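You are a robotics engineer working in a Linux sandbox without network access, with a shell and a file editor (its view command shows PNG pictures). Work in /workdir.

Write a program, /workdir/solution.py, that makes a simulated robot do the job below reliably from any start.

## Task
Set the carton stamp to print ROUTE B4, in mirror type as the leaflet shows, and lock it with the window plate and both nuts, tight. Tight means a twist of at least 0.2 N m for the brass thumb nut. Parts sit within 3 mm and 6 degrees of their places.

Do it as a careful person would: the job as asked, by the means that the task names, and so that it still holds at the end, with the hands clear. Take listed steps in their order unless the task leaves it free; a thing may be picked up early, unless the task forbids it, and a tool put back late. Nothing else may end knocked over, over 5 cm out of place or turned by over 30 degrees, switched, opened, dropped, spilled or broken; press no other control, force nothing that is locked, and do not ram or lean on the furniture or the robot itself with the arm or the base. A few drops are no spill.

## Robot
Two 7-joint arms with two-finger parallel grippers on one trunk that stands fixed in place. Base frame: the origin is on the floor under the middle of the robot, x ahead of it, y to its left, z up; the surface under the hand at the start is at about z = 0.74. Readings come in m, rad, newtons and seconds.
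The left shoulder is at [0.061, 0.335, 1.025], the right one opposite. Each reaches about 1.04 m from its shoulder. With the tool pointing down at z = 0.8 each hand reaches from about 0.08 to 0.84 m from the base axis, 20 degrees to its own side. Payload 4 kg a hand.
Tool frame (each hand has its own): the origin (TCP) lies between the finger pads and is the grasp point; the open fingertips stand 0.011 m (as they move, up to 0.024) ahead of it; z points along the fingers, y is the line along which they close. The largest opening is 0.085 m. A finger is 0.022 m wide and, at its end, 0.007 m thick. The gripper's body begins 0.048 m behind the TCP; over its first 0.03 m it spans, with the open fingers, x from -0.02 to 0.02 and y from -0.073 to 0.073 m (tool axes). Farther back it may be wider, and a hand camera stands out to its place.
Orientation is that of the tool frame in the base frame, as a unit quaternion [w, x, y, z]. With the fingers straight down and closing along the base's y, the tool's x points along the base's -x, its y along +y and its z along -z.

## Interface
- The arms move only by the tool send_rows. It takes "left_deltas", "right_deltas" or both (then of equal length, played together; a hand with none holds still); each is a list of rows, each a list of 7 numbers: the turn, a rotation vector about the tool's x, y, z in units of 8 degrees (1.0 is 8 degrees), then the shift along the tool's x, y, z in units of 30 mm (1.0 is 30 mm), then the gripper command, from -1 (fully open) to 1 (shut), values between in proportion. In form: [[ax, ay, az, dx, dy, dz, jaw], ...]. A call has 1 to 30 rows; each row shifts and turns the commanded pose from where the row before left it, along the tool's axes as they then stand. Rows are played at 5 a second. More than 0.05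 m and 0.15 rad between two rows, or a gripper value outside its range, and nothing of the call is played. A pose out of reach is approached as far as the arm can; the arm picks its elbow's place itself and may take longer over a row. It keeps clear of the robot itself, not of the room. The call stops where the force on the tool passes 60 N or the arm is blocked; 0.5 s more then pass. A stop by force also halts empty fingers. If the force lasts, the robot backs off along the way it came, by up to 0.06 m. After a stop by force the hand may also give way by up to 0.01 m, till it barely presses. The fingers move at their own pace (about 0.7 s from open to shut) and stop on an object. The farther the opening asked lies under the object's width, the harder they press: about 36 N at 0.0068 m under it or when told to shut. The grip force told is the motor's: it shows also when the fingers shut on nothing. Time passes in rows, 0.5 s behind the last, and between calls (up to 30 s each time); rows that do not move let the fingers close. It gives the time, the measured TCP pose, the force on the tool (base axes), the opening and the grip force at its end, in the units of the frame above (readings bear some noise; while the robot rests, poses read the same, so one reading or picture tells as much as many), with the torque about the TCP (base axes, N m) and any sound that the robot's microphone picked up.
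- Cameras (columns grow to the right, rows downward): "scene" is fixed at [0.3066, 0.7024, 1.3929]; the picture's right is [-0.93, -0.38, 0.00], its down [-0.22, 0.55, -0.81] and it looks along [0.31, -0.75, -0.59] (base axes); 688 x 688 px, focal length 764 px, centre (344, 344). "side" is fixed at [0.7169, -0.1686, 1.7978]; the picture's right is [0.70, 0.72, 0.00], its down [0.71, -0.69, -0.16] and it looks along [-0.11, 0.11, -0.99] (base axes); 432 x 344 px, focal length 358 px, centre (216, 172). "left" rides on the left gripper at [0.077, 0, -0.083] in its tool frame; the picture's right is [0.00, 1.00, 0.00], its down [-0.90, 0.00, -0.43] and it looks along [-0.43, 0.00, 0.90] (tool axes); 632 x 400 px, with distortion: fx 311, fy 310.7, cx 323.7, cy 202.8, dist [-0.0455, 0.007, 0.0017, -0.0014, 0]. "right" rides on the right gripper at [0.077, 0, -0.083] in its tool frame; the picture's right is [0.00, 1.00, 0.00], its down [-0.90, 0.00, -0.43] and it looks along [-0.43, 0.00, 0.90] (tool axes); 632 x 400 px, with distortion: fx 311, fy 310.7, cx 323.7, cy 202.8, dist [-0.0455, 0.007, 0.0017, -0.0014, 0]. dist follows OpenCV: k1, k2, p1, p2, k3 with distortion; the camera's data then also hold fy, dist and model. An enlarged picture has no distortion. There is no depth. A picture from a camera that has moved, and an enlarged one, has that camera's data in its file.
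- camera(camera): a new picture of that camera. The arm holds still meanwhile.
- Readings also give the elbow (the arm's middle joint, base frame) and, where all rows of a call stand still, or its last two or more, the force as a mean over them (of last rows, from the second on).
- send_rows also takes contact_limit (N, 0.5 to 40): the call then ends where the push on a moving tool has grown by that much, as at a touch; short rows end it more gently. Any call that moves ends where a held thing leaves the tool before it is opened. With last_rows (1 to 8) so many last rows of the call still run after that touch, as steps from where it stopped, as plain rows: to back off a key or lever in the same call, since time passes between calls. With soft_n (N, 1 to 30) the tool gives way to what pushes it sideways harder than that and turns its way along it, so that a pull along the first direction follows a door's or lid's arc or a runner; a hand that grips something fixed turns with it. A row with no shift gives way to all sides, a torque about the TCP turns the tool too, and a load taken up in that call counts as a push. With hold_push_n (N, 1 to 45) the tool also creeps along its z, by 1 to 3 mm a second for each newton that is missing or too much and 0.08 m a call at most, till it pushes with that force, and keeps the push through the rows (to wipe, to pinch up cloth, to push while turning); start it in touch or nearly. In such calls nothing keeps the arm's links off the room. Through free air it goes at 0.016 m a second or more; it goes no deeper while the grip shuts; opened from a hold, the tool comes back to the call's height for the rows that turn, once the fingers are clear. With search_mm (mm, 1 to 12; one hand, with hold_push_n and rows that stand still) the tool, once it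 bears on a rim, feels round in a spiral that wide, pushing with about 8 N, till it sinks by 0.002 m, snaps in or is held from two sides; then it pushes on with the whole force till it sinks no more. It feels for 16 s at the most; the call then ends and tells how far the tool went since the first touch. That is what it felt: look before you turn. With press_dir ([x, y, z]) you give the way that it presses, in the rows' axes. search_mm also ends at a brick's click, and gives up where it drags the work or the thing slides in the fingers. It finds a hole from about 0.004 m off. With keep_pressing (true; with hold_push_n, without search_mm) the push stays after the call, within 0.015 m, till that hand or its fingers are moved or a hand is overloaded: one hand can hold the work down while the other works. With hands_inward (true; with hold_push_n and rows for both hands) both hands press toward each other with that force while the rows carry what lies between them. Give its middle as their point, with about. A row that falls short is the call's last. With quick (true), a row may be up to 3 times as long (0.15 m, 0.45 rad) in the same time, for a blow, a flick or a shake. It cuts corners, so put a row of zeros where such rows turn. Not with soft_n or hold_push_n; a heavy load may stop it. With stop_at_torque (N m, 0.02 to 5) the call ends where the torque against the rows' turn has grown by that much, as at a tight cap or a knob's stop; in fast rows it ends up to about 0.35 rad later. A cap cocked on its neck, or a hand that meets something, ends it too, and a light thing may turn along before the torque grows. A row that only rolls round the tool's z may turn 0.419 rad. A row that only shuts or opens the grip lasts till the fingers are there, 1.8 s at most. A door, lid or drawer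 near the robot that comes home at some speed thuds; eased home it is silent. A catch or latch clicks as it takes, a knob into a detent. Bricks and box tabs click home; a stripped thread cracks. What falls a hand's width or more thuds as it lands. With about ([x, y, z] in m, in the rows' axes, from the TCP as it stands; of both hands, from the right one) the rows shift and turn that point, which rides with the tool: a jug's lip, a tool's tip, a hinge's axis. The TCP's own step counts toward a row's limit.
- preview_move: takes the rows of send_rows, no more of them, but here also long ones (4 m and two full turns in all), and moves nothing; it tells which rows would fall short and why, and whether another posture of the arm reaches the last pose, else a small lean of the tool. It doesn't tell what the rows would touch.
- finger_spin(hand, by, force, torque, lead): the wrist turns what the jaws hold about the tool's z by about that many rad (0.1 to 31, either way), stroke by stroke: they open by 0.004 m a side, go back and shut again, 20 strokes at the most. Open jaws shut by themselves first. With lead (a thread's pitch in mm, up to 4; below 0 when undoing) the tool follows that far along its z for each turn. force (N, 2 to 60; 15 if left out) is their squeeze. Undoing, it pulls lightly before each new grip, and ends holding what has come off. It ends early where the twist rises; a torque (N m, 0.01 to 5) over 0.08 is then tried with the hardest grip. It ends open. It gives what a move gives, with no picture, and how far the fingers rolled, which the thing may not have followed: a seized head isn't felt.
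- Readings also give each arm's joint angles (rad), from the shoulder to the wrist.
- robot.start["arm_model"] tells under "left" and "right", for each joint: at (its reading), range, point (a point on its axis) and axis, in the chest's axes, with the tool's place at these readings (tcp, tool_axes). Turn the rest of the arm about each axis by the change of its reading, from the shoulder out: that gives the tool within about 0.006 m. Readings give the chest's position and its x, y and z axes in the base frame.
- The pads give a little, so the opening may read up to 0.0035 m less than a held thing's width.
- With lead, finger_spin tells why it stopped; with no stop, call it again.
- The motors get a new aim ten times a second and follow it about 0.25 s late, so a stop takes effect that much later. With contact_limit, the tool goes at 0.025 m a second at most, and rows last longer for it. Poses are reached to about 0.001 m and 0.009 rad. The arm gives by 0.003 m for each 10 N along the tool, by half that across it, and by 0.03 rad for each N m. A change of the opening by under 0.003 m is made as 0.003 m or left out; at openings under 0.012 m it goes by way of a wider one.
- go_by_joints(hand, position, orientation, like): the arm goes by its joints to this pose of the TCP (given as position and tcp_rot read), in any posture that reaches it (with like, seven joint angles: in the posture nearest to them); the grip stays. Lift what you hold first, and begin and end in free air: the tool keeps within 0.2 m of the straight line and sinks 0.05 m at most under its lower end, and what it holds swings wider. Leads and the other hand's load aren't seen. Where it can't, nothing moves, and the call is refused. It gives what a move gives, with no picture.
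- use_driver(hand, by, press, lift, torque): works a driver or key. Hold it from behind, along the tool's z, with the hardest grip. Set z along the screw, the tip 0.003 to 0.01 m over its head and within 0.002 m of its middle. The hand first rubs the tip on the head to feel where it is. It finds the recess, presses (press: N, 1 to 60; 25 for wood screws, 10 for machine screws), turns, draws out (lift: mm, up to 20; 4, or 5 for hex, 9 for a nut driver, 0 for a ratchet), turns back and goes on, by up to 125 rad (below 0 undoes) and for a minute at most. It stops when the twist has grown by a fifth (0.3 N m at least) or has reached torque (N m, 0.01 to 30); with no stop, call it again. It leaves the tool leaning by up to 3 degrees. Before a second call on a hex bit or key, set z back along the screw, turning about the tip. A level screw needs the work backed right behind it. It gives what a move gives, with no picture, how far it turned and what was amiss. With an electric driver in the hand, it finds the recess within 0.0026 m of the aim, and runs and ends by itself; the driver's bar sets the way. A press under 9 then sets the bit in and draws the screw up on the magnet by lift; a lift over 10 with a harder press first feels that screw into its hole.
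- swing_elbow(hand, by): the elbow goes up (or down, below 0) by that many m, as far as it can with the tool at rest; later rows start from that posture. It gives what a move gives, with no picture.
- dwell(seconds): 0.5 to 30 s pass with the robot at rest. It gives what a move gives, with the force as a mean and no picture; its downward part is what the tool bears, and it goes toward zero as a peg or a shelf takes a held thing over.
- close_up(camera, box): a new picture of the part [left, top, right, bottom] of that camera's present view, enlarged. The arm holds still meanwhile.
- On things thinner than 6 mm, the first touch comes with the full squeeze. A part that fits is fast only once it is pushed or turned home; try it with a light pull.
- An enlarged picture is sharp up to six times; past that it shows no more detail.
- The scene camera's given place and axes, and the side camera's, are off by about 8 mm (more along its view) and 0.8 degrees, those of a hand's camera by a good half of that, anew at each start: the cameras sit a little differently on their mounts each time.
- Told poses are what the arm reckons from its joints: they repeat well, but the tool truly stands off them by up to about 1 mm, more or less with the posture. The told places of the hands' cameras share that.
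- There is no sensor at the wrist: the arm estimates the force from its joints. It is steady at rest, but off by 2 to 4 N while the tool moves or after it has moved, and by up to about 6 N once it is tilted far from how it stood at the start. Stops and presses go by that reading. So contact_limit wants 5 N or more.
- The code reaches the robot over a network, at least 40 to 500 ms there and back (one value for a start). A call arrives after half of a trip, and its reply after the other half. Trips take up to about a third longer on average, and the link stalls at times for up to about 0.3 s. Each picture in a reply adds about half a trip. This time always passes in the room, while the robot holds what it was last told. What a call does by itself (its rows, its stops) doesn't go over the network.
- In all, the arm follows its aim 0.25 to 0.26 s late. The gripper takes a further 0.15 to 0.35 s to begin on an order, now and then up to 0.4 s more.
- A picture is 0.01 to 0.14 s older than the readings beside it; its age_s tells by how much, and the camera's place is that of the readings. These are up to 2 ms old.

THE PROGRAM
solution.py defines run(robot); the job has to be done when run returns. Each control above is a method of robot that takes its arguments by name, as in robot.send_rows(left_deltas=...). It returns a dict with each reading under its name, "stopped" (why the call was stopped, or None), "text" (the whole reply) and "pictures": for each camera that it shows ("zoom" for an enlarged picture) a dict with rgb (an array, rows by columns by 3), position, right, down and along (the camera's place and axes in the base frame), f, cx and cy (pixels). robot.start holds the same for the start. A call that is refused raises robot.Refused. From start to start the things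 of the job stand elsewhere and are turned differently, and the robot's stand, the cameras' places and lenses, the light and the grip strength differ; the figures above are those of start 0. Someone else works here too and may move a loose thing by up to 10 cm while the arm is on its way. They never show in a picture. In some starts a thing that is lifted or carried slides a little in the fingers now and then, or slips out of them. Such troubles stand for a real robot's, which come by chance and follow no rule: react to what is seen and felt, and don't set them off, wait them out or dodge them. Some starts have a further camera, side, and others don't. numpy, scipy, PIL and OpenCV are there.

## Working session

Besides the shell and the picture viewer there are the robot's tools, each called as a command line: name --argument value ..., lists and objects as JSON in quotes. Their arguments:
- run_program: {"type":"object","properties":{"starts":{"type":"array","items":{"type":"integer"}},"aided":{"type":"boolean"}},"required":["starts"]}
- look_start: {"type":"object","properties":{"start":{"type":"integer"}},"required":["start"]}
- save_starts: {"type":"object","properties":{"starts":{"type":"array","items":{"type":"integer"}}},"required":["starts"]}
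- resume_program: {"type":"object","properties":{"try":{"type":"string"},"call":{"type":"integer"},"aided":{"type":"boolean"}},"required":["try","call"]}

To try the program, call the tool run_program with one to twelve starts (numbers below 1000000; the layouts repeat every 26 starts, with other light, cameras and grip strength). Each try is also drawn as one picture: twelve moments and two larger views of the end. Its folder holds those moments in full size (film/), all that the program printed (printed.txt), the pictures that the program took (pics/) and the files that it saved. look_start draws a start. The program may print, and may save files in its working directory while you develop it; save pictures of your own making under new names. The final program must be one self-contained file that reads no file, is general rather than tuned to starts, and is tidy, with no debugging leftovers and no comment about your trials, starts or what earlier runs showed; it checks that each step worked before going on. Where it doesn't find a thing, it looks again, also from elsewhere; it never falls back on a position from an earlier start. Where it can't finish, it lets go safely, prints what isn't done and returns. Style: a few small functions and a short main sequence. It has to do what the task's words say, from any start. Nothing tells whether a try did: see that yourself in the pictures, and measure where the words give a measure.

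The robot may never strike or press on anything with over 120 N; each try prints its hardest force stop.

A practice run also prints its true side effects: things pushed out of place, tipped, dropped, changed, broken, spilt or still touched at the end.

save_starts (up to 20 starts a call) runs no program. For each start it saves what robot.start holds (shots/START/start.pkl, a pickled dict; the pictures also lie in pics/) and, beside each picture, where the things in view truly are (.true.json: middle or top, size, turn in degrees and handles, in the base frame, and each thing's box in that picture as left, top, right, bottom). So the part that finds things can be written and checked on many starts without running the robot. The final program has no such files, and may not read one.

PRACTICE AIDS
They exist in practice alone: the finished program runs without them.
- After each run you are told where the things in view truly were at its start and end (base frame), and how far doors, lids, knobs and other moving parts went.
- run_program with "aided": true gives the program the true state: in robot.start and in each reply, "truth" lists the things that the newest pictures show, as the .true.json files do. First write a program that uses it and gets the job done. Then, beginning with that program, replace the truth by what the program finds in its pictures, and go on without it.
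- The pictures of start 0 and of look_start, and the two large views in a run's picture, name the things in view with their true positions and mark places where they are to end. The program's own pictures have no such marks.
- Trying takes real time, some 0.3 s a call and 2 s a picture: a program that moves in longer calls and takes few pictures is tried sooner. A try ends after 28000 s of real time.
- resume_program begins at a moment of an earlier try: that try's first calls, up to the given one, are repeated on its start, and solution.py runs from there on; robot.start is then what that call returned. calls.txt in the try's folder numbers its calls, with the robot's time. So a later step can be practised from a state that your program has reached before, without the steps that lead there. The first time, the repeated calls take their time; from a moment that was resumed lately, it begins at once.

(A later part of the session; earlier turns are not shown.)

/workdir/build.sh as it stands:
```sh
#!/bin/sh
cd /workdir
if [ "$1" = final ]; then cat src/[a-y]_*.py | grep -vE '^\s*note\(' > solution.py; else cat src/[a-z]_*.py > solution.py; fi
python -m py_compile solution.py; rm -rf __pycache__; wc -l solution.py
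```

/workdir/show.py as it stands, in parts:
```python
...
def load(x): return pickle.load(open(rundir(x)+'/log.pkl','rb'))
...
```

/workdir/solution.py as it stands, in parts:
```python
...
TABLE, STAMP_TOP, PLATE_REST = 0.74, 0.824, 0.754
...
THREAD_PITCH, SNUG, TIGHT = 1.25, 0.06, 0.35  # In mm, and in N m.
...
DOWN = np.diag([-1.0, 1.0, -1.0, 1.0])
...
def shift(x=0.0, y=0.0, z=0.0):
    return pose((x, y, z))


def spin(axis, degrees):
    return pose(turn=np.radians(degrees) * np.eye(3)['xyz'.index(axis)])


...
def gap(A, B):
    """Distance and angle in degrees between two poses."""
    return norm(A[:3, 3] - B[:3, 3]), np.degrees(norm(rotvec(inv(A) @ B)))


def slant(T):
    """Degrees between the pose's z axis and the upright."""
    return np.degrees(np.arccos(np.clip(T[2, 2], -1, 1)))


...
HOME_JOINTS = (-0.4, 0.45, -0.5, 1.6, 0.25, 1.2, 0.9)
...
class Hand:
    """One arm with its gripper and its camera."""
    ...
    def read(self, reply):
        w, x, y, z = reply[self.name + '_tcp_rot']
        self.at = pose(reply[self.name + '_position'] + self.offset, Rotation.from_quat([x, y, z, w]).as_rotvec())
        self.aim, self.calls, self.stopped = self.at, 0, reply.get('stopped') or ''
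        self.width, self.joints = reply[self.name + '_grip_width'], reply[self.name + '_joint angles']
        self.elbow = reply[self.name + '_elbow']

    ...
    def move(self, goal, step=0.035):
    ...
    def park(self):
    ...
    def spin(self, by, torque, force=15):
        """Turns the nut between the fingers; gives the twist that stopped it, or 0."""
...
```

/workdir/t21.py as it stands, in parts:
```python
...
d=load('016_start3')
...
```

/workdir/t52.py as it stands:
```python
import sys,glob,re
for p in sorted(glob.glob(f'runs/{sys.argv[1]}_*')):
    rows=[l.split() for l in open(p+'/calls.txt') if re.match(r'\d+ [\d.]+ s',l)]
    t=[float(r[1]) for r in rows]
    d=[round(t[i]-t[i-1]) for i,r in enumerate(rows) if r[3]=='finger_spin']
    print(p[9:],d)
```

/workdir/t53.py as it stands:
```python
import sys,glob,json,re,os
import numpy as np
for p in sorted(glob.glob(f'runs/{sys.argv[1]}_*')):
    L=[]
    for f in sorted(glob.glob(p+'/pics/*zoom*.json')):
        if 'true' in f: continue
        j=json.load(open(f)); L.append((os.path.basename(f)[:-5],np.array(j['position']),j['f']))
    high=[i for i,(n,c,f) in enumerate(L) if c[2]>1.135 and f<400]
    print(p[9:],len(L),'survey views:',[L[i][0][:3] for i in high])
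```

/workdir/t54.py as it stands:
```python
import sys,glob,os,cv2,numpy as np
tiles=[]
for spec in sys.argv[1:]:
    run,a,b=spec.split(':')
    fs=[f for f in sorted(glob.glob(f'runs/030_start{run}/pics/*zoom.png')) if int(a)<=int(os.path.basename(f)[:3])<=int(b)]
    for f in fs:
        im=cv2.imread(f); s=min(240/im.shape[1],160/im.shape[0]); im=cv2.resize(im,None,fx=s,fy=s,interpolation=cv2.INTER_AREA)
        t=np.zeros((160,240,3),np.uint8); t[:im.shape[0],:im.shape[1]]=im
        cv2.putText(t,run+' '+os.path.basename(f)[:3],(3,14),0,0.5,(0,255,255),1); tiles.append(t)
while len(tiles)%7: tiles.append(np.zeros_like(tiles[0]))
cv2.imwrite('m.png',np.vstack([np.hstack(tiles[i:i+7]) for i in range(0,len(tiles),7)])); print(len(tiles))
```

View /workdir/m.png

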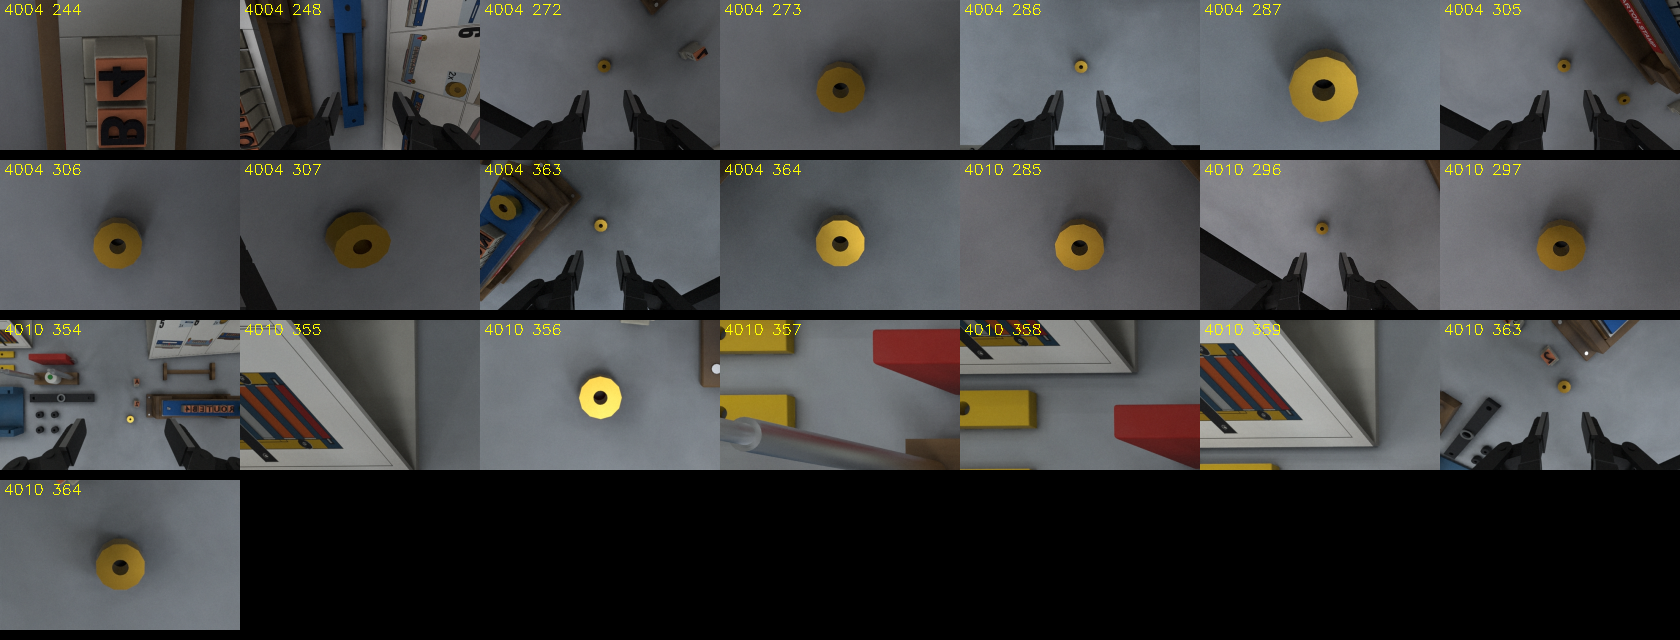

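run_program --starts '[4012,4013,4017,4019,4020,4022,4023,4025]'

```text
start 4012: the program ran to its end; ended at 1261 s after 361 calls; force stops 0; side effects: none; picture: runs/031_start4012/film.png
truly, at the start (base frame, m): letter r block middle [0.782, 0.312, 0.758], turned -11.0 degrees; letter o block middle [0.542, 0.093, 0.758], turned -65.0 degrees; letter u block middle [0.584, 0.049, 0.758], turned 79.0 degrees; letter t block middle [0.672, 0.342, 0.758], turned 127.0 degrees; letter e block middle [0.72, -0.131, 0.758], turned -154.0 degrees; letter b block middle [0.583, 0.346, 0.758], turned -103.0 degrees; figure four block middle [0.559, -0.128, 0.758], turned -143.0 degrees; window plate middle [0.795, 0.07, 0.757], turned -90.0 degrees; brass thumb nut middle [0.556, 0.16, 0.746], turned -154.0 degrees; brass thumb nut middle [0.422, 0.016, 0.746], turned 65.0 degrees; figure seven block middle [0.635, -0.19, 0.758], turned -95.0 degrees; carton stamp middle [0.665, 0.07, 0.795], turned -90.0 degrees
truly, at the end (base frame, m): letter r block middle [0.665, 0.007, 0.832], turned -90.0 degrees; letter o block middle [0.665, 0.028, 0.832], turned -90.0 degrees; letter u block middle [0.665, 0.049, 0.832], turned -90.0 degrees; letter t block middle [0.665, 0.07, 0.832], turned -90.0 degrees; letter e block middle [0.665, 0.091, 0.832], turned -91.0 degrees; letter b block middle [0.665, 0.112, 0.832], turned -90.0 degrees; figure four block middle [0.665, 0.133, 0.832], turned -90.0 degrees; window plate middle [0.665, 0.07, 0.829], turned -90.0 degrees; brass thumb nut middle [0.665, -0.042, 0.838], turned -138.0 degrees; brass thumb nut middle [0.666, 0.182, 0.838], turned 39.0 degrees; black thumb nut middle [0.575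, 0.582, 0.746], turned 90.0 degrees; figure two block middle [0.675, 0.27, 0.758], turned -96.0 degrees; black thumb nut middle [0.633, 0.582, 0.746], turned 90.0 degrees; figure seven block middle [0.635, -0.19, 0.758], turned -95.0 degrees; black thumb nut middle [0.575, 0.64, 0.746], turned 90.0 degrees; arch beam middle [0.697, 0.553, 0.748], turned -90.0 degrees
The stamp is set to ROUTE B4 and locked.

start 4013: the program ran to its end; ended at 1439 s after 424 calls; force stops 0; side effects: none; picture: runs/031_start4013/film.png
truly, at the start (base frame, m): letter r block middle [0.798, 0.211, 0.758], turned -103.0 degrees; letter o block middle [0.591, -0.362, 0.758], turned -168.0 degrees; letter u block middle [0.7, -0.292, 0.758], turned -169.0 degrees; letter t block middle [0.59, 0.202, 0.758], turned 102.0 degrees; letter e block middle [0.492, -0.247, 0.758], turned -91.0 degrees; letter b block middle [0.564, -0.204, 0.758], turned -8.0 degrees; figure four block middle [0.605, -0.155, 0.758], turned 176.0 degrees; window plate middle [0.795, -0.076, 0.757], turned -88.0 degrees; brass thumb nut middle [0.519, 0.006, 0.746], turned 95.0 degrees; brass thumb nut middle [0.492, 0.056, 0.746], turned 71.0 degrees; figure seven block middle [0.635, -0.34, 0.758], turned -95.0 degrees; carton stamp middle [0.665, -0.08, 0.795], turned -90.0 degrees; figure two block middle [0.675, 0.12, 0.758], turned -96.0 degrees
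truly, at the end (base frame, m): letter r block middle [0.665, -0.143, 0.832], turned -90.0 degrees; letter o block middle [0.665, -0.122, 0.832], turned -90.0 degrees; letter u block middle [0.665, -0.101, 0.832], turned -90.0 degrees; letter t block middle [0.665, -0.08, 0.832], turned -90.0 degrees; letter e block middle [0.665, -0.059, 0.832], turned -90.0 degrees; letter b block middle [0.665, -0.038, 0.832], turned -90.0 degrees; figure four block middle [0.665, -0.017, 0.832], turned -90.0 degrees; window plate middle [0.665, -0.081, 0.829], turned -90.0 degrees; brass thumb nut middle [0.666, 0.032, 0.838], turned 95.0 degrees; brass thumb nut middle [0.665, -0.192, 0.838], turned 86.0 degrees; black thumb nut middle [0.575, 0.432, 0.746], turned 90.0 degrees; black thumb nut middle [0.575, 0.49, 0.746], turned 90.0 degrees; figure seven block middle [0.635, -0.34, 0.758], turned -95.0 degrees; black thumb nut middle [0.633, 0.432, 0.746], turned 90.0 degrees; black thumb nut middle [0.633, 0.49, 0.746], turned 90.0 degrees; arch beam middle [0.697, 0.403, 0.748], turned -90.0 degrees
The stamp is set to ROUTE B4 and locked.

start 4017: the program ran to its end; ended at 1136 s after 369 calls; force stops 0; side effects: none; picture: runs/031_start4017/film.png
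truly, at the start (base frame, m): letter r block middle [0.705, 0.344, 0.758], turned -3.0 degrees; letter o block middle [0.449, -0.136, 0.758], turned 20.0 degrees; letter u block middle [0.774, -0.252, 0.758], turned -50.0 degrees; letter t block middle [0.506, 0.17, 0.758], turned 46.0 degrees; letter e block middle [0.665, -0.178, 0.758], turned -141.0 degrees; letter b block middle [0.739, 0.155, 0.758], turned -17.0 degrees; figure four block middle [0.73, -0.158, 0.758], turned -58.0 degrees; window plate middle [0.795, 0.02, 0.757], turned -90.0 degrees; brass thumb nut middle [0.62, 0.282, 0.746], turned 123.0 degrees; brass thumb nut middle [0.539, -0.054, 0.746], turned -44.0 degrees; carton stamp middle [0.665, 0.02, 0.795], turned -90.0 degrees; figure two block middle [0.675, 0.22, 0.758], turned -96.0 degrees; figure seven block middle [0.635, -0.24, 0.758], turned -95.0 degrees
truly, at the end (base frame, m): letter r block middle [0.664, -0.043, 0.832], turned -90.0 degrees; letter o block middle [0.665, -0.022, 0.832], turned -90.0 degrees; letter u block middle [0.665, -0.001, 0.832], turned -91.0 degrees; letter t block middle [0.665, 0.02, 0.832], turned -90.0 degrees; letter e block middle [0.665, 0.041, 0.832], turned -90.0 degrees; letter b block middle [0.665, 0.062, 0.832], turned -90.0 degrees; figure four block middle [0.665, 0.083, 0.832], turned -90.0 degrees; window plate middle [0.665, 0.02, 0.829], turned -91.0 degrees; brass thumb nut middle [0.665, 0.132, 0.838], turned 135.0 degrees; brass thumb nut middle [0.665, -0.092, 0.838], turned -16.0 degrees; black thumb nut middle [0.575, 0.532, 0.746], turned 90.0 degrees; figure seven block middle [0.635, -0.24, 0.758], turned -95.0 degrees; black thumb nut middle [0.575, 0.59, 0.746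], turned 90.0 degrees; black thumb nut middle [0.633, 0.532, 0.746], turned 90.0 degrees; black thumb nut middle [0.633, 0.59, 0.746], turned 90.0 degrees; figure two block middle [0.675, 0.22, 0.758], turned -96.0 degrees
The stamp is set to ROUTE B4 and locked.

start 4019: the program ran to its end; ended at 1122 s after 383 calls; force stops 0; side effects: none; picture: runs/031_start4019/film.png
truly, at the start (base frame, m): letter r block middle [0.734, 0.339, 0.758], turned -124.0 degrees; letter o block middle [0.678, -0.234, 0.758], turned -180.0 degrees; letter u block middle [0.609, -0.385, 0.758], turned -40.0 degrees; letter t block middle [0.568, -0.043, 0.758], turned -150.0 degrees; letter e block middle [0.579, -0.137, 0.758], turned 141.0 degrees; letter b block middle [0.494, -0.053, 0.758], turned 142.0 degrees; figure four block middle [0.747, -0.175, 0.758], turned 18.0 degrees; window plate middle [0.795, 0.02, 0.757], turned -90.0 degrees; brass thumb nut middle [0.509, -0.119, 0.746], turned -81.0 degrees; brass thumb nut middle [0.604, 0.307, 0.746], turned -55.0 degrees; carton stamp middle [0.665, 0.02, 0.795], turned -90.0 degrees; figure two block middle [0.675, 0.22, 0.758], turned -96.0 degrees; figure seven block middle [0.635, -0.24, 0.758], turned -95.0 degrees
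truly, at the end (base frame, m): letter r block middle [0.664, -0.044, 0.832], turned -91.0 degrees; letter o block middle [0.665, -0.023, 0.832], turned -90.0 degrees; letter u block middle [0.665, -0.001, 0.832], turned -90.0 degrees; letter t block middle [0.665, 0.02, 0.832], turned -90.0 degrees; letter e block middle [0.665, 0.041, 0.832], turned -90.0 degrees; letter b block middle [0.665, 0.061, 0.832], turned -90.0 degrees; figure four block middle [0.665, 0.083, 0.832], turned -90.0 degrees; window plate middle [0.665, 0.02, 0.829], turned -90.0 degrees; brass thumb nut middle [0.665, -0.092, 0.838], turned -43.0 degrees; brass thumb nut middle [0.665, 0.132, 0.838], turned -72.0 degrees; black thumb nut middle [0.575, 0.532, 0.746], turned 90.0 degrees; figure seven block middle [0.635, -0.24, 0.758], turned -95.0 degrees; black thumb nut middle [0.575, 0.59, 0.746], turned 90.0 degrees; black thumb nut middle [0.633, 0.532, 0.746], turned 90.0 degrees; black thumb nut middle [0.633, 0.59, 0.746], turned 90.0 degrees; figure two block middle [0.675, 0.22, 0.758], turned -96.0 degrees
The stamp is set to ROUTE B4 and locked.

start 4020: the program ran to its end; ended at 1079 s after 341 calls; force stops 0; side effects: none; picture: runs/031_start4020/film.png
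truly, at the start (base frame, m): letter r block middle [0.622, 0.305, 0.758], turned -110.0 degrees; letter o block middle [0.53, -0.024, 0.758], turned 8.0 degrees; letter u block middle [0.481, -0.054, 0.758], turned 123.0 degrees; letter t block middle [0.764, 0.408, 0.758], turned 90.0 degrees; letter e block middle [0.74, 0.049, 0.758], turned 161.0 degrees; letter b block middle [0.602, 0.357, 0.758], turned -135.0 degrees; figure four block middle [0.524, -0.18, 0.758], turned -121.0 degrees; window plate middle [0.795, 0.07, 0.757], turned -90.0 degrees; brass thumb nut middle [0.702, 0.38, 0.746], turned -127.0 degrees; brass thumb nut middle [0.471, 0.042, 0.746], turned -171.0 degrees; figure two block middle [0.675, 0.27, 0.758], turned -96.0 degrees; figure seven block middle [0.635, -0.19, 0.758], turned -95.0 degrees; carton stamp middle [0.665, 0.07, 0.795], turned -90.0 degrees; black thumb nut middle [0.575, 0.582, 0.746], turned 90.0 degrees
truly, at the end (base frame, m): letter r block middle [0.665, 0.007, 0.832], turned -90.0 degrees; letter o block middle [0.664, 0.028, 0.832], turned -90.0 degrees; letter u block middle [0.665, 0.049, 0.832], turned -90.0 degrees; letter t block middle [0.665, 0.069, 0.832], turned -90.0 degrees; letter e block middle [0.665, 0.091, 0.832], turned -90.0 degrees; letter b block middle [0.665, 0.112, 0.832], turned -90.0 degrees; figure four block middle [0.665, 0.133, 0.832], turned -90.0 degrees; window plate middle [0.665, 0.07, 0.829], turned -90.0 degrees; brass thumb nut middle [0.665, 0.182, 0.838], turned -118.0 degrees; brass thumb nut middle [0.665, -0.042, 0.838], turned -157.0 degrees; black thumb nut middle [0.575, 0.582, 0.746], turned 90.0 degrees; figure two block middle [0.675, 0.27, 0.758],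 turned -96.0 degrees; black thumb nut middle [0.633, 0.582, 0.746], turned 90.0 degrees; figure seven block middle [0.635, -0.19, 0.758], turned -95.0 degrees; black thumb nut middle [0.575, 0.64, 0.746], turned 90.0 degrees; arch beam middle [0.697, 0.553, 0.748], turned -90.0 degrees
The stamp is set to ROUTE B4 and locked.

start 4022: the program ran to its end; ended at 1843 s after 567 calls; force stops 0; side effects: none; picture: runs/031_start4022/film.png
truly, at the start (base frame, m): letter r block middle [0.451, 0.255, 0.758], turned 129.0 degrees; letter o block middle [0.745, -0.321, 0.758], turned 32.0 degrees; letter u block middle [0.763, -0.217, 0.758], turned -148.0 degrees; letter t block middle [0.584, 0.367, 0.758], turned -175.0 degrees; letter e block middle [0.554, 0.035, 0.758], turned 155.0 degrees; letter b block middle [0.616, 0.318, 0.758], turned 141.0 degrees; figure four block middle [0.564, -0.082, 0.758], turned 32.0 degrees; window plate middle [0.795, 0.02, 0.757], turned -90.0 degrees; brass thumb nut middle [0.578, 0.188, 0.746], turned 54.0 degrees; brass thumb nut middle [0.742, -0.147, 0.746], turned 129.0 degrees; carton stamp middle [0.665, 0.02, 0.795], turned -90.0 degrees; figure seven block middle [0.635, -0.24, 0.758], turned -95.0 degrees; figure two block middle [0.675, 0.22, 0.758], turned -96.0 degrees
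truly, at the end (base frame, m): letter r block middle [0.665, -0.044, 0.832], turned -91.0 degrees; letter o block middle [0.665, -0.022, 0.832], turned -90.0 degrees; letter u block middle [0.665, -0.001, 0.832], turned -90.0 degrees; letter t block middle [0.665, 0.02, 0.832], turned -90.0 degrees; letter e block middle [0.665, 0.041, 0.832], turned -90.0 degrees; letter b block middle [0.665, 0.061, 0.832], turned -91.0 degrees; figure four block middle [0.666, 0.082, 0.832], turned -90.0 degrees; window plate middle [0.665, 0.019, 0.829], turned -91.0 degrees; brass thumb nut middle [0.666, 0.131, 0.838], turned -10.0 degrees; brass thumb nut middle [0.665, -0.092, 0.838], turned 56.0 degrees; black thumb nut middle [0.575, 0.532, 0.746], turned 90.0 degrees; black thumb nut middle [0.575, 0.59, 0.746], turned 90.0 degrees; black thumb nut middle [0.633, 0.532, 0.746], turned 90.0 degrees; figure seven block middle [0.635, -0.24, 0.758], turned -95.0 degrees; black thumb nut middle [0.633, 0.59, 0.746], turned 90.0 degrees; arch beam middle [0.697, 0.503, 0.748], turned -90.0 degrees
The stamp is set to ROUTE B4 and locked.

start 4023: the program ran to its end; ended at 1354 s after 487 calls; force stops 0; side effects: none; picture: runs/031_start4023/film.png
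truly, at the start (base frame, m): letter r block middle [0.664, 0.343, 0.758], turned -71.0 degrees; letter o block middle [0.491, -0.092, 0.758], turned -122.0 degrees; letter u block middle [0.741, -0.304, 0.758], turned -27.0 degrees; letter t block middle [0.573, 0.039, 0.758], turned -169.0 degrees; letter e block middle [0.754, -0.223, 0.758], turned -32.0 degrees; letter b block middle [0.816, 0.32, 0.758], turned 98.0 degrees; figure four block middle [0.523, -0.247, 0.758], turned 123.0 degrees; window plate middle [0.794, 0.025, 0.757], turned -89.0 degrees; brass thumb nut middle [0.563, -0.088, 0.746], turned 60.0 degrees; brass thumb nut middle [0.505, 0.144, 0.746], turned -88.0 degrees; figure seven block middle [0.635, -0.24, 0.758], turned -95.0 degrees; carton stamp middle [0.665, 0.02, 0.795], turned -90.0 degrees
truly, at the end (base frame, m): letter r block middle [0.665, -0.043, 0.832], turned -90.0 degrees; letter o block middle [0.665, -0.023, 0.832], turned -90.0 degrees; letter u block middle [0.665, -0.001, 0.832], turned -91.0 degrees; letter t block middle [0.665, 0.019, 0.832], turned -90.0 degrees; letter e block middle [0.665, 0.04, 0.832], turned -90.0 degrees; letter b block middle [0.665, 0.062, 0.832], turned -90.0 degrees; figure four block middle [0.665, 0.083, 0.832], turned -91.0 degrees; window plate middle [0.664, 0.021, 0.83], turned -90.0 degrees; brass thumb nut middle [0.665, -0.092, 0.841], turned 103.0 degrees; brass thumb nut middle [0.665, 0.132, 0.837], turned 50.0 degrees; black thumb nut middle [0.575, 0.532, 0.746], turned 90.0 degrees; black thumb nut middle [0.575, 0.59, 0.746], turned 90.0 degrees; figure seven block middle [0.635, -0.24, 0.758], turned -95.0 degrees; black thumb nut middle [0.633, 0.532, 0.746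], turned 90.0 degrees; black thumb nut middle [0.633, 0.59, 0.746], turned 90.0 degrees; figure two block middle [0.675, 0.22, 0.758], turned -96.0 degrees
The stamp is set to ROUTE B4 and locked.

start 4025: the program ran to its end; ended at 723 s after 388 calls; force stops 0; side effects: none; picture: runs/031_start4025/film.png
truly, at the start (base frame, m): letter r block middle [0.526, 0.208, 0.758], turned 42.0 degrees; letter o block middle [0.497, 0.043, 0.758], turned 2.0 degrees; letter u block middle [0.456, -0.13, 0.758], turned 103.0 degrees; letter t block middle [0.747, -0.095, 0.758], turned 2.0 degrees; letter e block middle [0.811, -0.249, 0.758], turned -19.0 degrees; letter b block middle [0.748, 0.188, 0.758], turned 132.0 degrees; figure four block middle [0.544, -0.197, 0.758], turned -176.0 degrees; window plate middle [0.795, -0.08, 0.757], turned -90.0 degrees; brass thumb nut middle [0.428, 0.069, 0.746], turned 161.0 degrees; brass thumb nut middle [0.506, -0.148, 0.746], turned 124.0 degrees; figure two block middle [0.675, 0.12, 0.758], turned -96.0 degrees; letter a block middle [0.755, 0.12, 0.758], turned -88.0 degrees; carton stamp middle [0.665, -0.08, 0.795], turned -90.0 degrees; arch post middle [0.77, 0.358, 0.817], turned 90.0 degrees; black thumb nut middle [0.575, 0.432, 0.746], turned 90.0 degrees; black thumb nut middle [0.633, 0.432, 0.746], turned 90.0 degrees
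truly, at the end (base frame, m): letter r block middle [0.666, -0.143, 0.832], turned -90.0 degrees; letter o block middle [0.665, -0.122, 0.832], turned -90.0 degrees; letter u block middle [0.665, -0.1, 0.832], turned -90.0 degrees; letter t block middle [0.665, -0.08, 0.832], turned -90.0 degrees; letter e block middle [0.665, -0.059, 0.832], turned -90.0 degrees; letter b block middle [0.522, 0.021, 0.758], turned -32.0 degrees; figure four block middle [0.544, -0.197, 0.758], turned -176.0 degrees; window plate middle [0.795, -0.08, 0.757], turned -90.0 degrees; brass thumb nut middle [0.428, 0.069, 0.746], turned 161.0 degrees; brass thumb nut middle [0.506, -0.148, 0.746], turned 124.0 degrees; black thumb nut middle [0.575, 0.432, 0.746], turned 90.0 degrees; black thumb nut middle [0.575, 0.49, 0.746], turned 90.0 degrees; figure seven block middle [0.635, -0.34, 0.758], turned -95.0 degrees; black thumb nut middle [0.633, 0.432, 0.746], turned 90.0 degrees; black thumb nut middle [0.633, 0.49, 0.746], turned 90.0 degrees; arch beam middle [0.697, 0.403, 0.748], turned -90.0 degrees
Stopped: the right hand did not get where it was sent (out of reach). Not done: setting the B, setting the 4, laying the plate, tightening the nuts, tidying up.
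```

```bash
cd /workdir; python t52.py 031; python t53.py 031; sed -i 's/030_start{run}/0??_start{run}/' t54.py; python t54.py 4025:205:480; sed -n '200,388p' runs/031_start4025/calls.txt | awk '{printf "%s:%s%s ", $1,$2,substr($4,1,2)}'
```

```text
start4012 [62, 61, 54, 33, 28, 69, 61, 63, 12, 19, 34, 20, 16]
start4013 [56, 63, 63, 31, 28, 64, 62, 62, 33, 40, 20, 42, 48, 16]
start4017 [57, 52, 57, 33, 27, 68, 66, 67, 18, 14, 16, 14]
start4019 [62, 55, 62, 34, 28, 61, 61, 66, 19, 14, 16, 14]
start4020 [58, 53, 59, 31, 28, 68, 71, 68, 19, 15, 17, 14]
start4022 [59, 53, 60, 31, 41, 60, 61, 71, 68, 70, 14, 34, 14]
start4023 [11, 12, 12, 12, 60, 61, 28, 62, 63, 62, 30, 18, 36, 14, 14]
start4025 []
start4012 61 survey views: ['006', '026', '041', '049', '076', '078']
start4013 85 survey views: ['009', '029', '046', '054', '081', '086', '461', '467', '478']
start4017 64 survey views: ['009', '028', '041', '052', '078', '083']
start4019 71 survey views: ['009', '028', '039', '052', '078', '083']
start4020 60 survey views: ['006', '025', '036', '045', '071', '074']
start4022 110 survey views: ['006', '026', '039', '048', '075', '080', '102', '135', '157', '179', '206', '235', '325', '526', '618', '620', '626']
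start4023 86 survey views: ['009', '028', '042', '051', '077', '082', '198', '280', '316', '534', '536', '542']
start4025 117 survey views: ['009', '029', '049', '059', '085', '091', '114', '148', '193', '213', '244', '381']
42
200:385.6se 201:387.2se 202:389.6se 203:393.0se 204:395.6se 205:397.9se 206:398.0cl 207:398.2cl 208:398.6cl 209:401.3se 210:403.9se 211:406.1se 212:407.4se 213:407.5cl 214:407.7cl 215:409.1se 216:410.7se 217:414.1se 218:415.9se 219:418.4se 220:420.3se 221:421.8se 222:424.5se 223:426.1se 224:427.7se 225:429.9se 226:430.9se 227:431.1cl 228:434.1se 229:435.2se 230:437.2se 231:440.4se 232:440.5cl 233:440.8cl 234:441.3cl 235:445.5se 236:447.5se 237:450.9se 238:452.5se 239:454.5se 240:454.6cl 241:454.8cl 242:456.2se 243:457.8se 244:461.2se 245:463.3se 246:465.7se 247:468.3se 248:470.1se 249:471.6se 250:474.3se 251:475.7se 252:477.3se 253:479.6se 254:479.8cl 255:482.5se 256:484.5se 257:485.8se 258:485.9cl 259:486.1cl 260:487.5se 261:489.1se 262:492.5se 263:494.4se 264:496.8se 265:499.4se 266:502.9se 267:505.8se 268:507.3se 269:510.1se 270:511.7se 271:513.3se 272:515.5se 273:515.6cl 274:518.0se 275:521.4se 276:524.0se 277:525.2se 278:525.3cl 279:525.5cl 280:525.9cl 281:527.3se 282:528.9se 283:532.3se 284:534.0se 285:536.4se 286:539.0se 287:540.8se 288:542.2se 289:545.1se 290:546.5se 291:548.1se 292:550.3se 293:550.4cl 294:553.0se 295:555.7se 296:558.5se 297:561.2se 298:563.8se 299:565.0se 300:565.2cl 301:565.4cl 302:566.8se 303:568.4se 304:571.8se 305:573.6se 306:576.1se 307:578.7se 308:580.1se 309:581.5se 310:584.5se 311:586.1se 312:587.7se 313:589.8se 314:590.9se 315:591.0cl 316:595.4se 317:596.8se 318:598.8se 319:602.1se 320:603.5se 321:603.6cl 322:603.8cl 323:604.3cl 324:604.7cl 325:605.1cl 326:605.3cl 327:606.4se 328:608.0se 329:611.5se 330:613.1se 331:615.8se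 332:617.4se 333:619.4se 334:622.4se 335:622.5cl 336:622.8cl 337:623.2cl 338:623.4cl 339:623.6cl 340:628.3se 341:630.9se 342:633.5se 343:636.9se 344:638.5se 345:638.6cl 346:641.5se 347:643.8se 348:643.9cl 349:646.6se 350:649.2se 351:649.3cl 352:657.5se 353:660.4se 354:662.0se 355:664.4se 356:671.0se 357:673.0se 358:674.8se 359:677.2se 360:680.0se 361:682.7se 362:685.0se 363:687.2se 364:689.9se 365:691.5se 366:693.9se 367:696.6se 368:700.1sw 369:702.7se 370:705.3se 371:706.5sw 372:708.0se 373:708.9sw 374:709.8se 375:710.7sw 376:712.4se 377:713.4sw 378:714.6se 379:715.5sw 380:716.4se 381:717.3sw 382:718.1se 383:719.0sw 384:719.8se 385:720.8sw 386:721.6se 387:722.5sw 388:723.3se 
```

View /workdir/m.png

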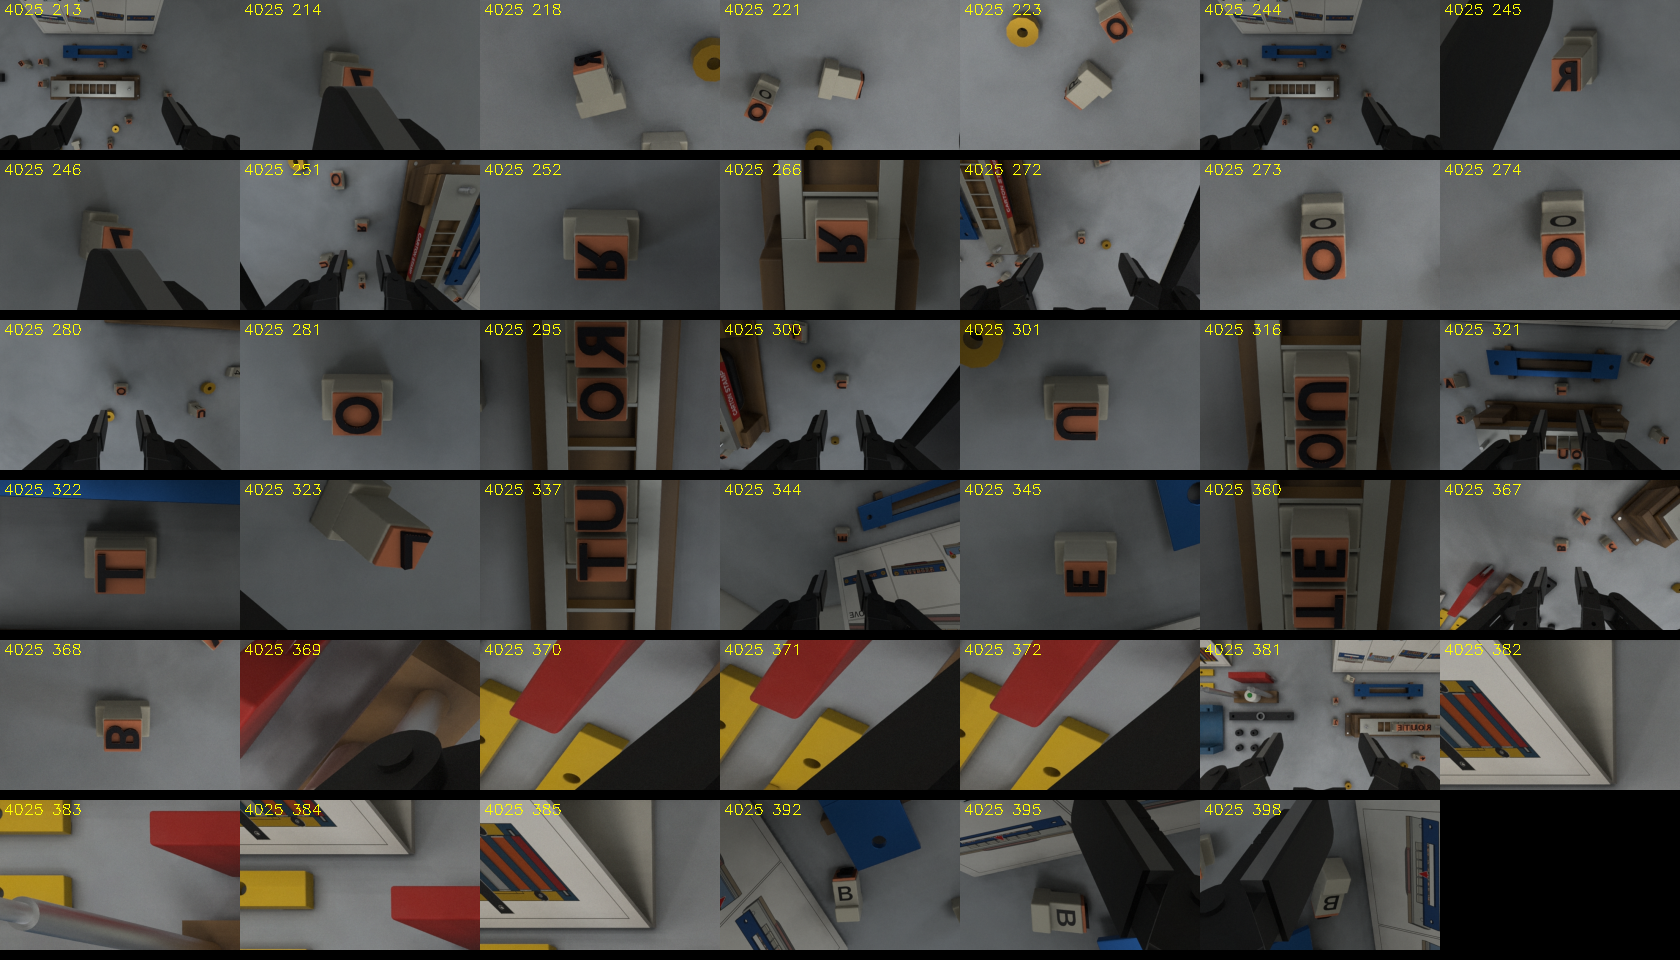

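View /workdir/runs/031_start4025/film.png

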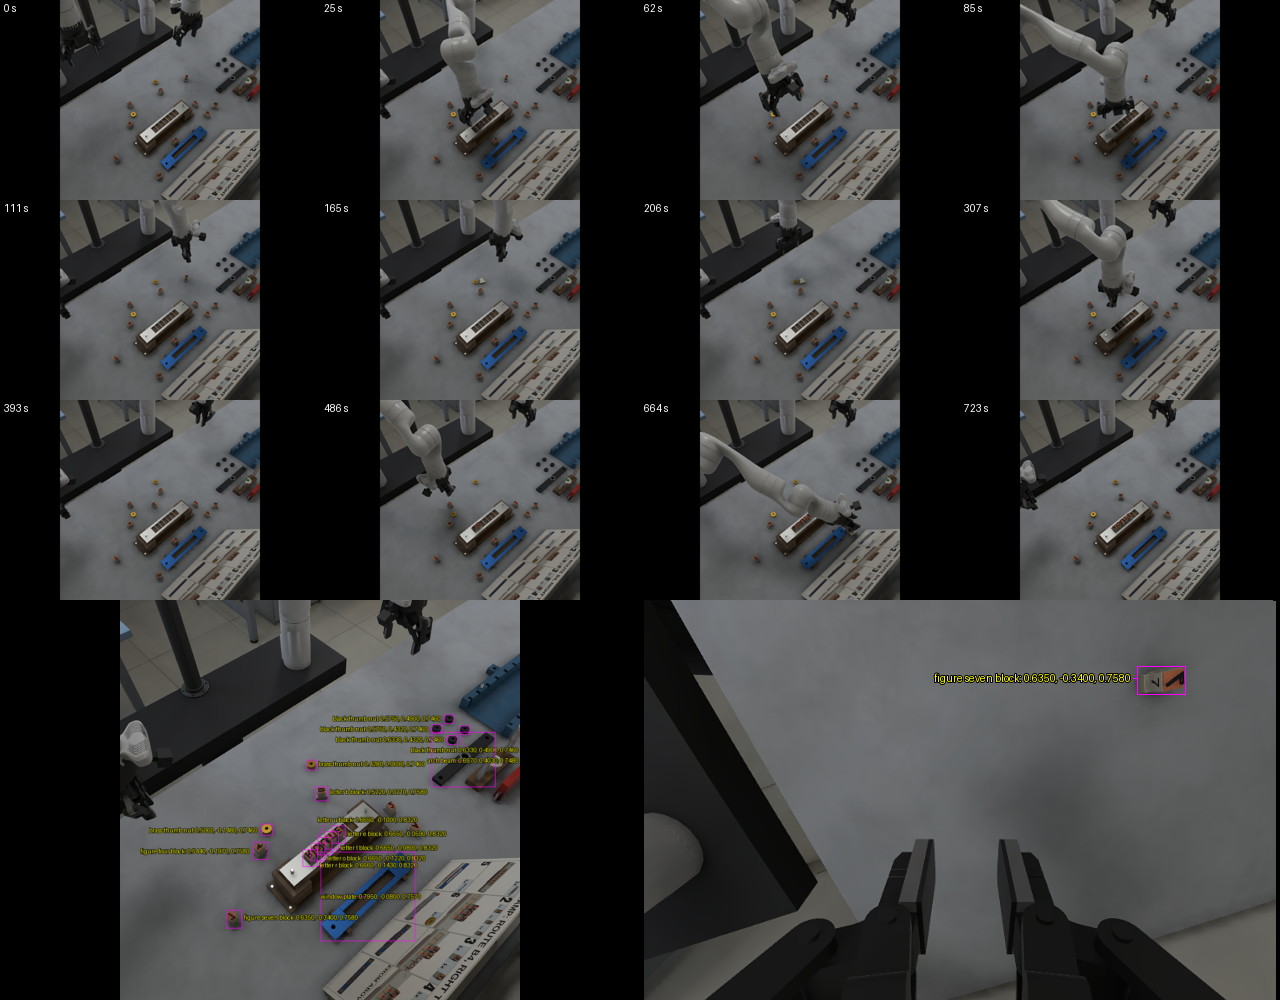

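```bash
cd /workdir; ./build.sh >/dev/null; cat >> solution.py <<'E'

def run(robot):
    np.set_printoptions(precision=2, suppress=True, linewidth=200)
    robot.start['pictures'] = {h: {'rgb': np.ones((2, 2, 3))} for h in ('left', 'right')}
    class Loud:
        start, Refused = robot.start, robot.Refused
        def __getattr__(self, name):
            def g(**k):
                r = getattr(robot, name)(**k)
                print(name, len(k.get('right_deltas', [])), np.array(r['right_position']), 'q', np.array(r['right_joint angles']), 'elbow', np.array(r['right_elbow']), np.round(r['right_ft_force']), (r.get('stopped') or '')[:150])
                return r
            return g
    hand = Hand(Loud(), 'right'); hand.stamp = shift(0.665, -0.08, STAMP_TOP) @ spin('z', -90); hand.jaw = 1 - 2 * hand.width / 0.085
    print(hand.at, np.array(hand.joints), hand.elbow)
    try:
        hand.park()
    except Failed as e:
        print(e, gap(hand.at, hand.home))
    x, y, z, w = Rotation.from_matrix(hand.home[:3, :3]).as_quat().tolist()
    try:
        hand.read(hand.robot.go_by_joints(hand='right', position=hand.home[:3, 3].tolist(), orientation=[w, x, y, z], like=list(HOME_JOINTS)))
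    except robot.Refused as e:
        print('refused', e)
E
```

```text
(no output)
```

resume_program --try "runs/031_start4025" --call 364

```text
start 4025: the program ran to its end; ended at 714 s after 8 calls; force stops 0; side effects: none; picture: runs/032_start4025/film.png
truly, at the start (base frame, m): letter r block middle [0.526, 0.208, 0.758], turned 42.0 degrees; letter o block middle [0.497, 0.043, 0.758], turned 2.0 degrees; letter u block middle [0.456, -0.13, 0.758], turned 103.0 degrees; letter t block middle [0.747, -0.095, 0.758], turned 2.0 degrees; letter e block middle [0.811, -0.249, 0.758], turned -19.0 degrees; letter b block middle [0.748, 0.188, 0.758], turned 132.0 degrees; figure four block middle [0.544, -0.197, 0.758], turned -176.0 degrees; window plate middle [0.795, -0.08, 0.757], turned -90.0 degrees; brass thumb nut middle [0.428, 0.069, 0.746], turned 161.0 degrees; brass thumb nut middle [0.506, -0.148, 0.746], turned 124.0 degrees; figure two block middle [0.675, 0.12, 0.758], turned -96.0 degrees; letter a block middle [0.755, 0.12, 0.758], turned -88.0 degrees; carton stamp middle [0.665, -0.08, 0.795], turned -90.0 degrees; arch post middle [0.77, 0.358, 0.817], turned 90.0 degrees; black thumb nut middle [0.575, 0.432, 0.746], turned 90.0 degrees; black thumb nut middle [0.633, 0.432, 0.746], turned 90.0 degrees
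truly, at the end (base frame, m): letter r block middle [0.666, -0.143, 0.832], turned -90.0 degrees; letter o block middle [0.665, -0.122, 0.832], turned -90.0 degrees; letter u block middle [0.665, -0.1, 0.832], turned -90.0 degrees; letter t block middle [0.665, -0.08, 0.832], turned -90.0 degrees; letter e block middle [0.665, -0.059, 0.832], turned -90.0 degrees; letter b block middle [0.496, -0.025, 0.753], turned -30.0 degrees; figure four block middle [0.544, -0.197, 0.758], turned -176.0 degrees; window plate middle [0.795, -0.08, 0.757], turned -90.0 degrees; brass thumb nut middle [0.428, 0.069, 0.746], turned 161.0 degrees; brass thumb nut middle [0.506, -0.148, 0.746], turned 124.0 degrees; black thumb nut middle [0.575, 0.432, 0.746], turned 90.0 degrees; black thumb nut middle [0.575, 0.49, 0.746], turned 90.0 degrees; figure seven block middle [0.635, -0.34, 0.758], turned -95.0 degrees; black thumb nut middle [0.633, 0.432, 0.746], turned 90.0 degrees; black thumb nut middle [0.633, 0.49, 0.746], turned 90.0 degrees; arch beam middle [0.697, 0.403, 0.748], turned -90.0 degrees
[[-0.27 -0.87  0.41  0.51]
 [-0.48  0.49  0.72 -0.  ]
 [-0.83 -0.   -0.56  0.78]
 [ 0.    0.    0.    1.  ]] [-0.49  1.71 -1.35  2.18 -0.53 -0.79 -1.04] [0.4239, -0.5351, 0.9729]
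send_rows 9 [ 0.51 -0.    0.93] q [-0.5   1.28 -1.57  2.17 -1.   -0.7  -1.04] elbow [ 0.41 -0.53  1.15] [-2. -3.  1.] 
send_rows 10 [ 0.49 -0.1   0.94] q [-0.73  0.94 -1.52  2.13 -1.79 -0.53  0.49] elbow [ 0.3  -0.56  1.28] [-1. -2.  1.] 
send_rows 10 [ 0.46 -0.2   0.96] q [-0.87  1.09 -1.82  2.03 -2.03 -1.1   1.69] elbow [ 0.29 -0.62  1.23] [-1. -2.  1.] 
swing_elbow 0 [ 0.46 -0.2   0.96] q [-0.91  0.6  -1.35  2.03 -2.68 -0.63  2.31] elbow [ 0.2  -0.52  1.38] [-2. -2.  2.] 
send_rows 10 [ 0.44 -0.3   0.97] q [-1.    0.94 -1.77  1.91 -2.25 -1.3   2.92] elbow [ 0.23 -0.62  1.28] [-1. -1.  1.] 
swing_elbow 0 [ 0.44 -0.3   0.97] q [-1.04  0.8  -1.64  1.91 -2.38 -1.17  3.06] elbow [ 0.2  -0.59  1.32] [-2. -1.  2.] 
send_rows 10 [ 0.43 -0.33  0.97] q [-0.97  1.08 -1.93  1.89 -2.15 -1.55  3.07] elbow [ 0.26 -0.64  1.23] [-2. -2.  0.] stopped in row 4 (right hand): the arm was blocked; the commanded pose is now the measured one
the right hand did not get where it was sent (stopped in row 4 (right hand): the arm was blocked; the commanded pose is now the measured one) (np.float64(0.06612208405669019), np.float64(35.40089850497816))
go_by_joints 0 [ 0.42 -0.39  0.98] q [-0.86  0.33 -0.89  1.83  0.28  1.11  1.45] elbow [ 0.14 -0.43  1.43] [-2. -1.  0.]
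```

```bash
cd /workdir; cat > t55.py <<'E'
import sys,glob,pickle,numpy as np
np.set_printoptions(precision=2,suppress=True,linewidth=200)
H=[]
for p in sorted(glob.glob('runs/02[1-9]_*')):
    try: d=pickle.load(open(p+'/log.pkl','rb'))
    except Exception: continue
    flips={}; gj=[]
    for e in d['log']:
        if e[0]=='note': continue
        r=e[3]
        for h in('left','right'):
            q=r.get(h+'_joint angles')
            if q is not None and q[5]<0.2: flips.setdefault(h,[]).append((e[1],q[5]))
        if e[0]=='go_by_joints': gj.append(e[1])
    if flips: print(p[5:],{h:(v[0][0],v[-1][0],len(v),round(min(x[1] for x in v),2)) for h,v in flips.items()},'gj',gj)
    if p[5:8]>='027':
        s=''
        for e in d['log']:
            if e[0]=='note' and e[2][0]=='height': s+=' h%.1f'%e[2][1]
            if e[0]=='note' and e[2][0]=='spin': s+=' %s%.0f%s'%('T' if e[2][1]==7 else '',e[2][3],'*' if e[2][4] else '')
        H.append(p[5:8]+p[14:]+s)
print('\n'.join(H))
E
python t55.py; grep -n finger_spin runs/031_start4023/calls.txt | head -7
```

```text
021_start53 {'right': (165, 169, 5, 0.01)} gj []
022_start53 {'right': (299, 304, 6, -0.55), 'left': (407, 410, 4, -0.17)} gj [308]
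023_start113 {'right': (219, 222, 4, -0.34)} gj []
023_start116 {'left': (149, 150, 2, 0.17)} gj []
028_start2024 {'left': (287, 292, 6, -1.11)} gj [293]
029_start3002 {'left': (146, 147, 2, 0.17)} gj []
027106 h-1.5 12 12 12 4* h-3.5 -5 12 12 12 0* h-1.6 T7 T2* T1* T1* T0* h-2.6 h-1.8
027118 h6.1 h-0.5 12 12 12 4* h-2.0 -5 12 12 11* h-0.7 T2* T0* T0* T0* h-1.1 h-1.1
0282003 h-0.5 12 12 12 4* h-3.0 -5 12 12 12 0* h-0.5 T2* T0* T0* T0* h-1.9 h-0.8
0282005 h-0.7 12 12 12 4* h-2.1 -5 12 12 12* h-0.4 T2* T0* T0* T0* h-0.8 h-0.6
0282006 h-0.4 12 12 12 4* h-1.4 -5
0282007 h-1.4 12 12 12 4* h-2.8 -5 12 12 12 0* h-0.1 T2* T1* T0* T1* h-1.7 h-0.6
0282013 h-0.1 12 12 12 4* h-1.5 -5 12 12 12* h-0.2 T3* T1* T7 T7 T0* h-0.7 h-0.4
0282019 h-0.7 12 12 12 5* h-2.4 -5 12 12 11* h-0.8 T2* T0* T0* T0* h-1.0 h-1.0
0282020 h6.7 h7.0
0282021 h-0.9 12 12 12 4* h-2.1 -5 12 12 12* h-0.7 T2* T1* T0* T0* h-1.3 h-1.2
0282023 h-0.4 12 12 12 4* h-2.0 -5 12 12 12* h-0.6 T1* T0* T0* T0* h-0.9 h-1.0
0282024 h6.8 h-0.3 12 12 12 5* h-1.6 -5 12 12 12* h-1.4 T3* T0* T0* T0* h-0.9 h-1.7
0282025 h0.1 12 12 12 4* h-1.9 -5 12 12 10* h0.3 T7 T7 T0* T7 T7 T5* h-0.9 h-0.3
0282027 h7.1 h7.3
0292990 h-1.3 12 12 12 5* h-2.0 -5 12 12 12* h-1.6 T2* T0* T1* T0* h-1.1 h-1.8
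0292991 h-0.3 12 12 12 4* h-2.2 -5 12 12 12 0* h-0.5 T2* T1* T0* T0* h-1.2 h-0.8
0292994 h-0.9 12 12 12 4* h-1.8 -5 12 12 12 0* h-1.0 T2* T1* T1* T0* h-0.7 h-1.3
0292997 h-0.1 12 12 12 5* h-1.8 -5 12 12 12 0* h-0.5 T2* T1* T0* T0* h-0.5 h-0.9
0293000 h-1.0 12 12 12 5* h-2.2 -5 12 12 11* h-0.7 T2* T1* T1* T0* h-1.3 h-1.1
0293001 h-0.3 12 12 12 4* h-1.8 -5 12 12 12* h-0.5 T2* T1* T0* T0* h-0.5 h-0.7
0293002 h0.2 12 12 12 4* h-1.0 -5 12 12 12* h-0.2 T2* T1* T1* T0* h0.2 h-0.3
0293004 h-0.2 12 12 12 4* h-2.1 -5 12 12 12 0* h-0.5 T3* T1* T1* T0* h-1.2 h-0.8
0293007 h-1.4 12 12 12 5* h-1.9 -5 12 12 11* h-1.5 T2* T0* T1* T0* h-1.0 h-1.9
0293010 h-0.3 12 12 12 5* h-1.4 -5 12 12 12* h-0.6 T2* T1* T0* T0* h-0.4 h-0.6
0293012 h-0.3 12 12 12 5* h-1.4 -5 12 12 12 0* h-0.5 T2* T0* T0* T1* h-0.5 h-0.8
0293014 h-1.3 12 12 12 4* h-2.7 -5 12 12 12 0* h-0.6 T4* T1* T1* T0* h-1.5 h-0.9
330:330 615.8 s finger_spin
336:336 635.7 s finger_spin
347:347 664.1 s finger_spin
358:358 692.2 s finger_spin
369:369 769.0 s finger_spin
377:377 843.9 s finger_spin
390:390 894.7 s finger_spin
```

```bash
cd /workdir; ./build.sh >/dev/null; cat >> solution.py <<'E'

def run(robot):
    np.set_printoptions(precision=4, suppress=True, linewidth=200)
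    robot.start['pictures'] = {h: {'rgb': np.ones((2, 2, 3))} for h in ('left', 'right')}
    hands = [Hand(robot, n) for n in ('left', 'right')]
    hand = min(hands, key=lambda h: h.at[2, 3]); hand.jaw = 1
    print(hand.name, hand.at[:3, 3], slant(hand.at @ DOWN), hand.width, robot.start['text'][:600])
    robot.close_up(camera=hand.name, box=[230, 170, 410, 300])
    r = robot.finger_spin(hand=hand.name, by=12.5, lead=THREAD_PITCH, torque=SNUG, force=15); hand.read(r)
    print(r['text'][:700])
    robot.close_up(camera=hand.name, box=[230, 170, 410, 300])
    hand.jaw = 1 - 2 * hand.width / 0.085
    hand.move(shift(z=0.03) @ hand.at)
    robot.close_up(camera=hand.name, box=[230, 120, 410, 250])
E
```

```text
(no output)
```

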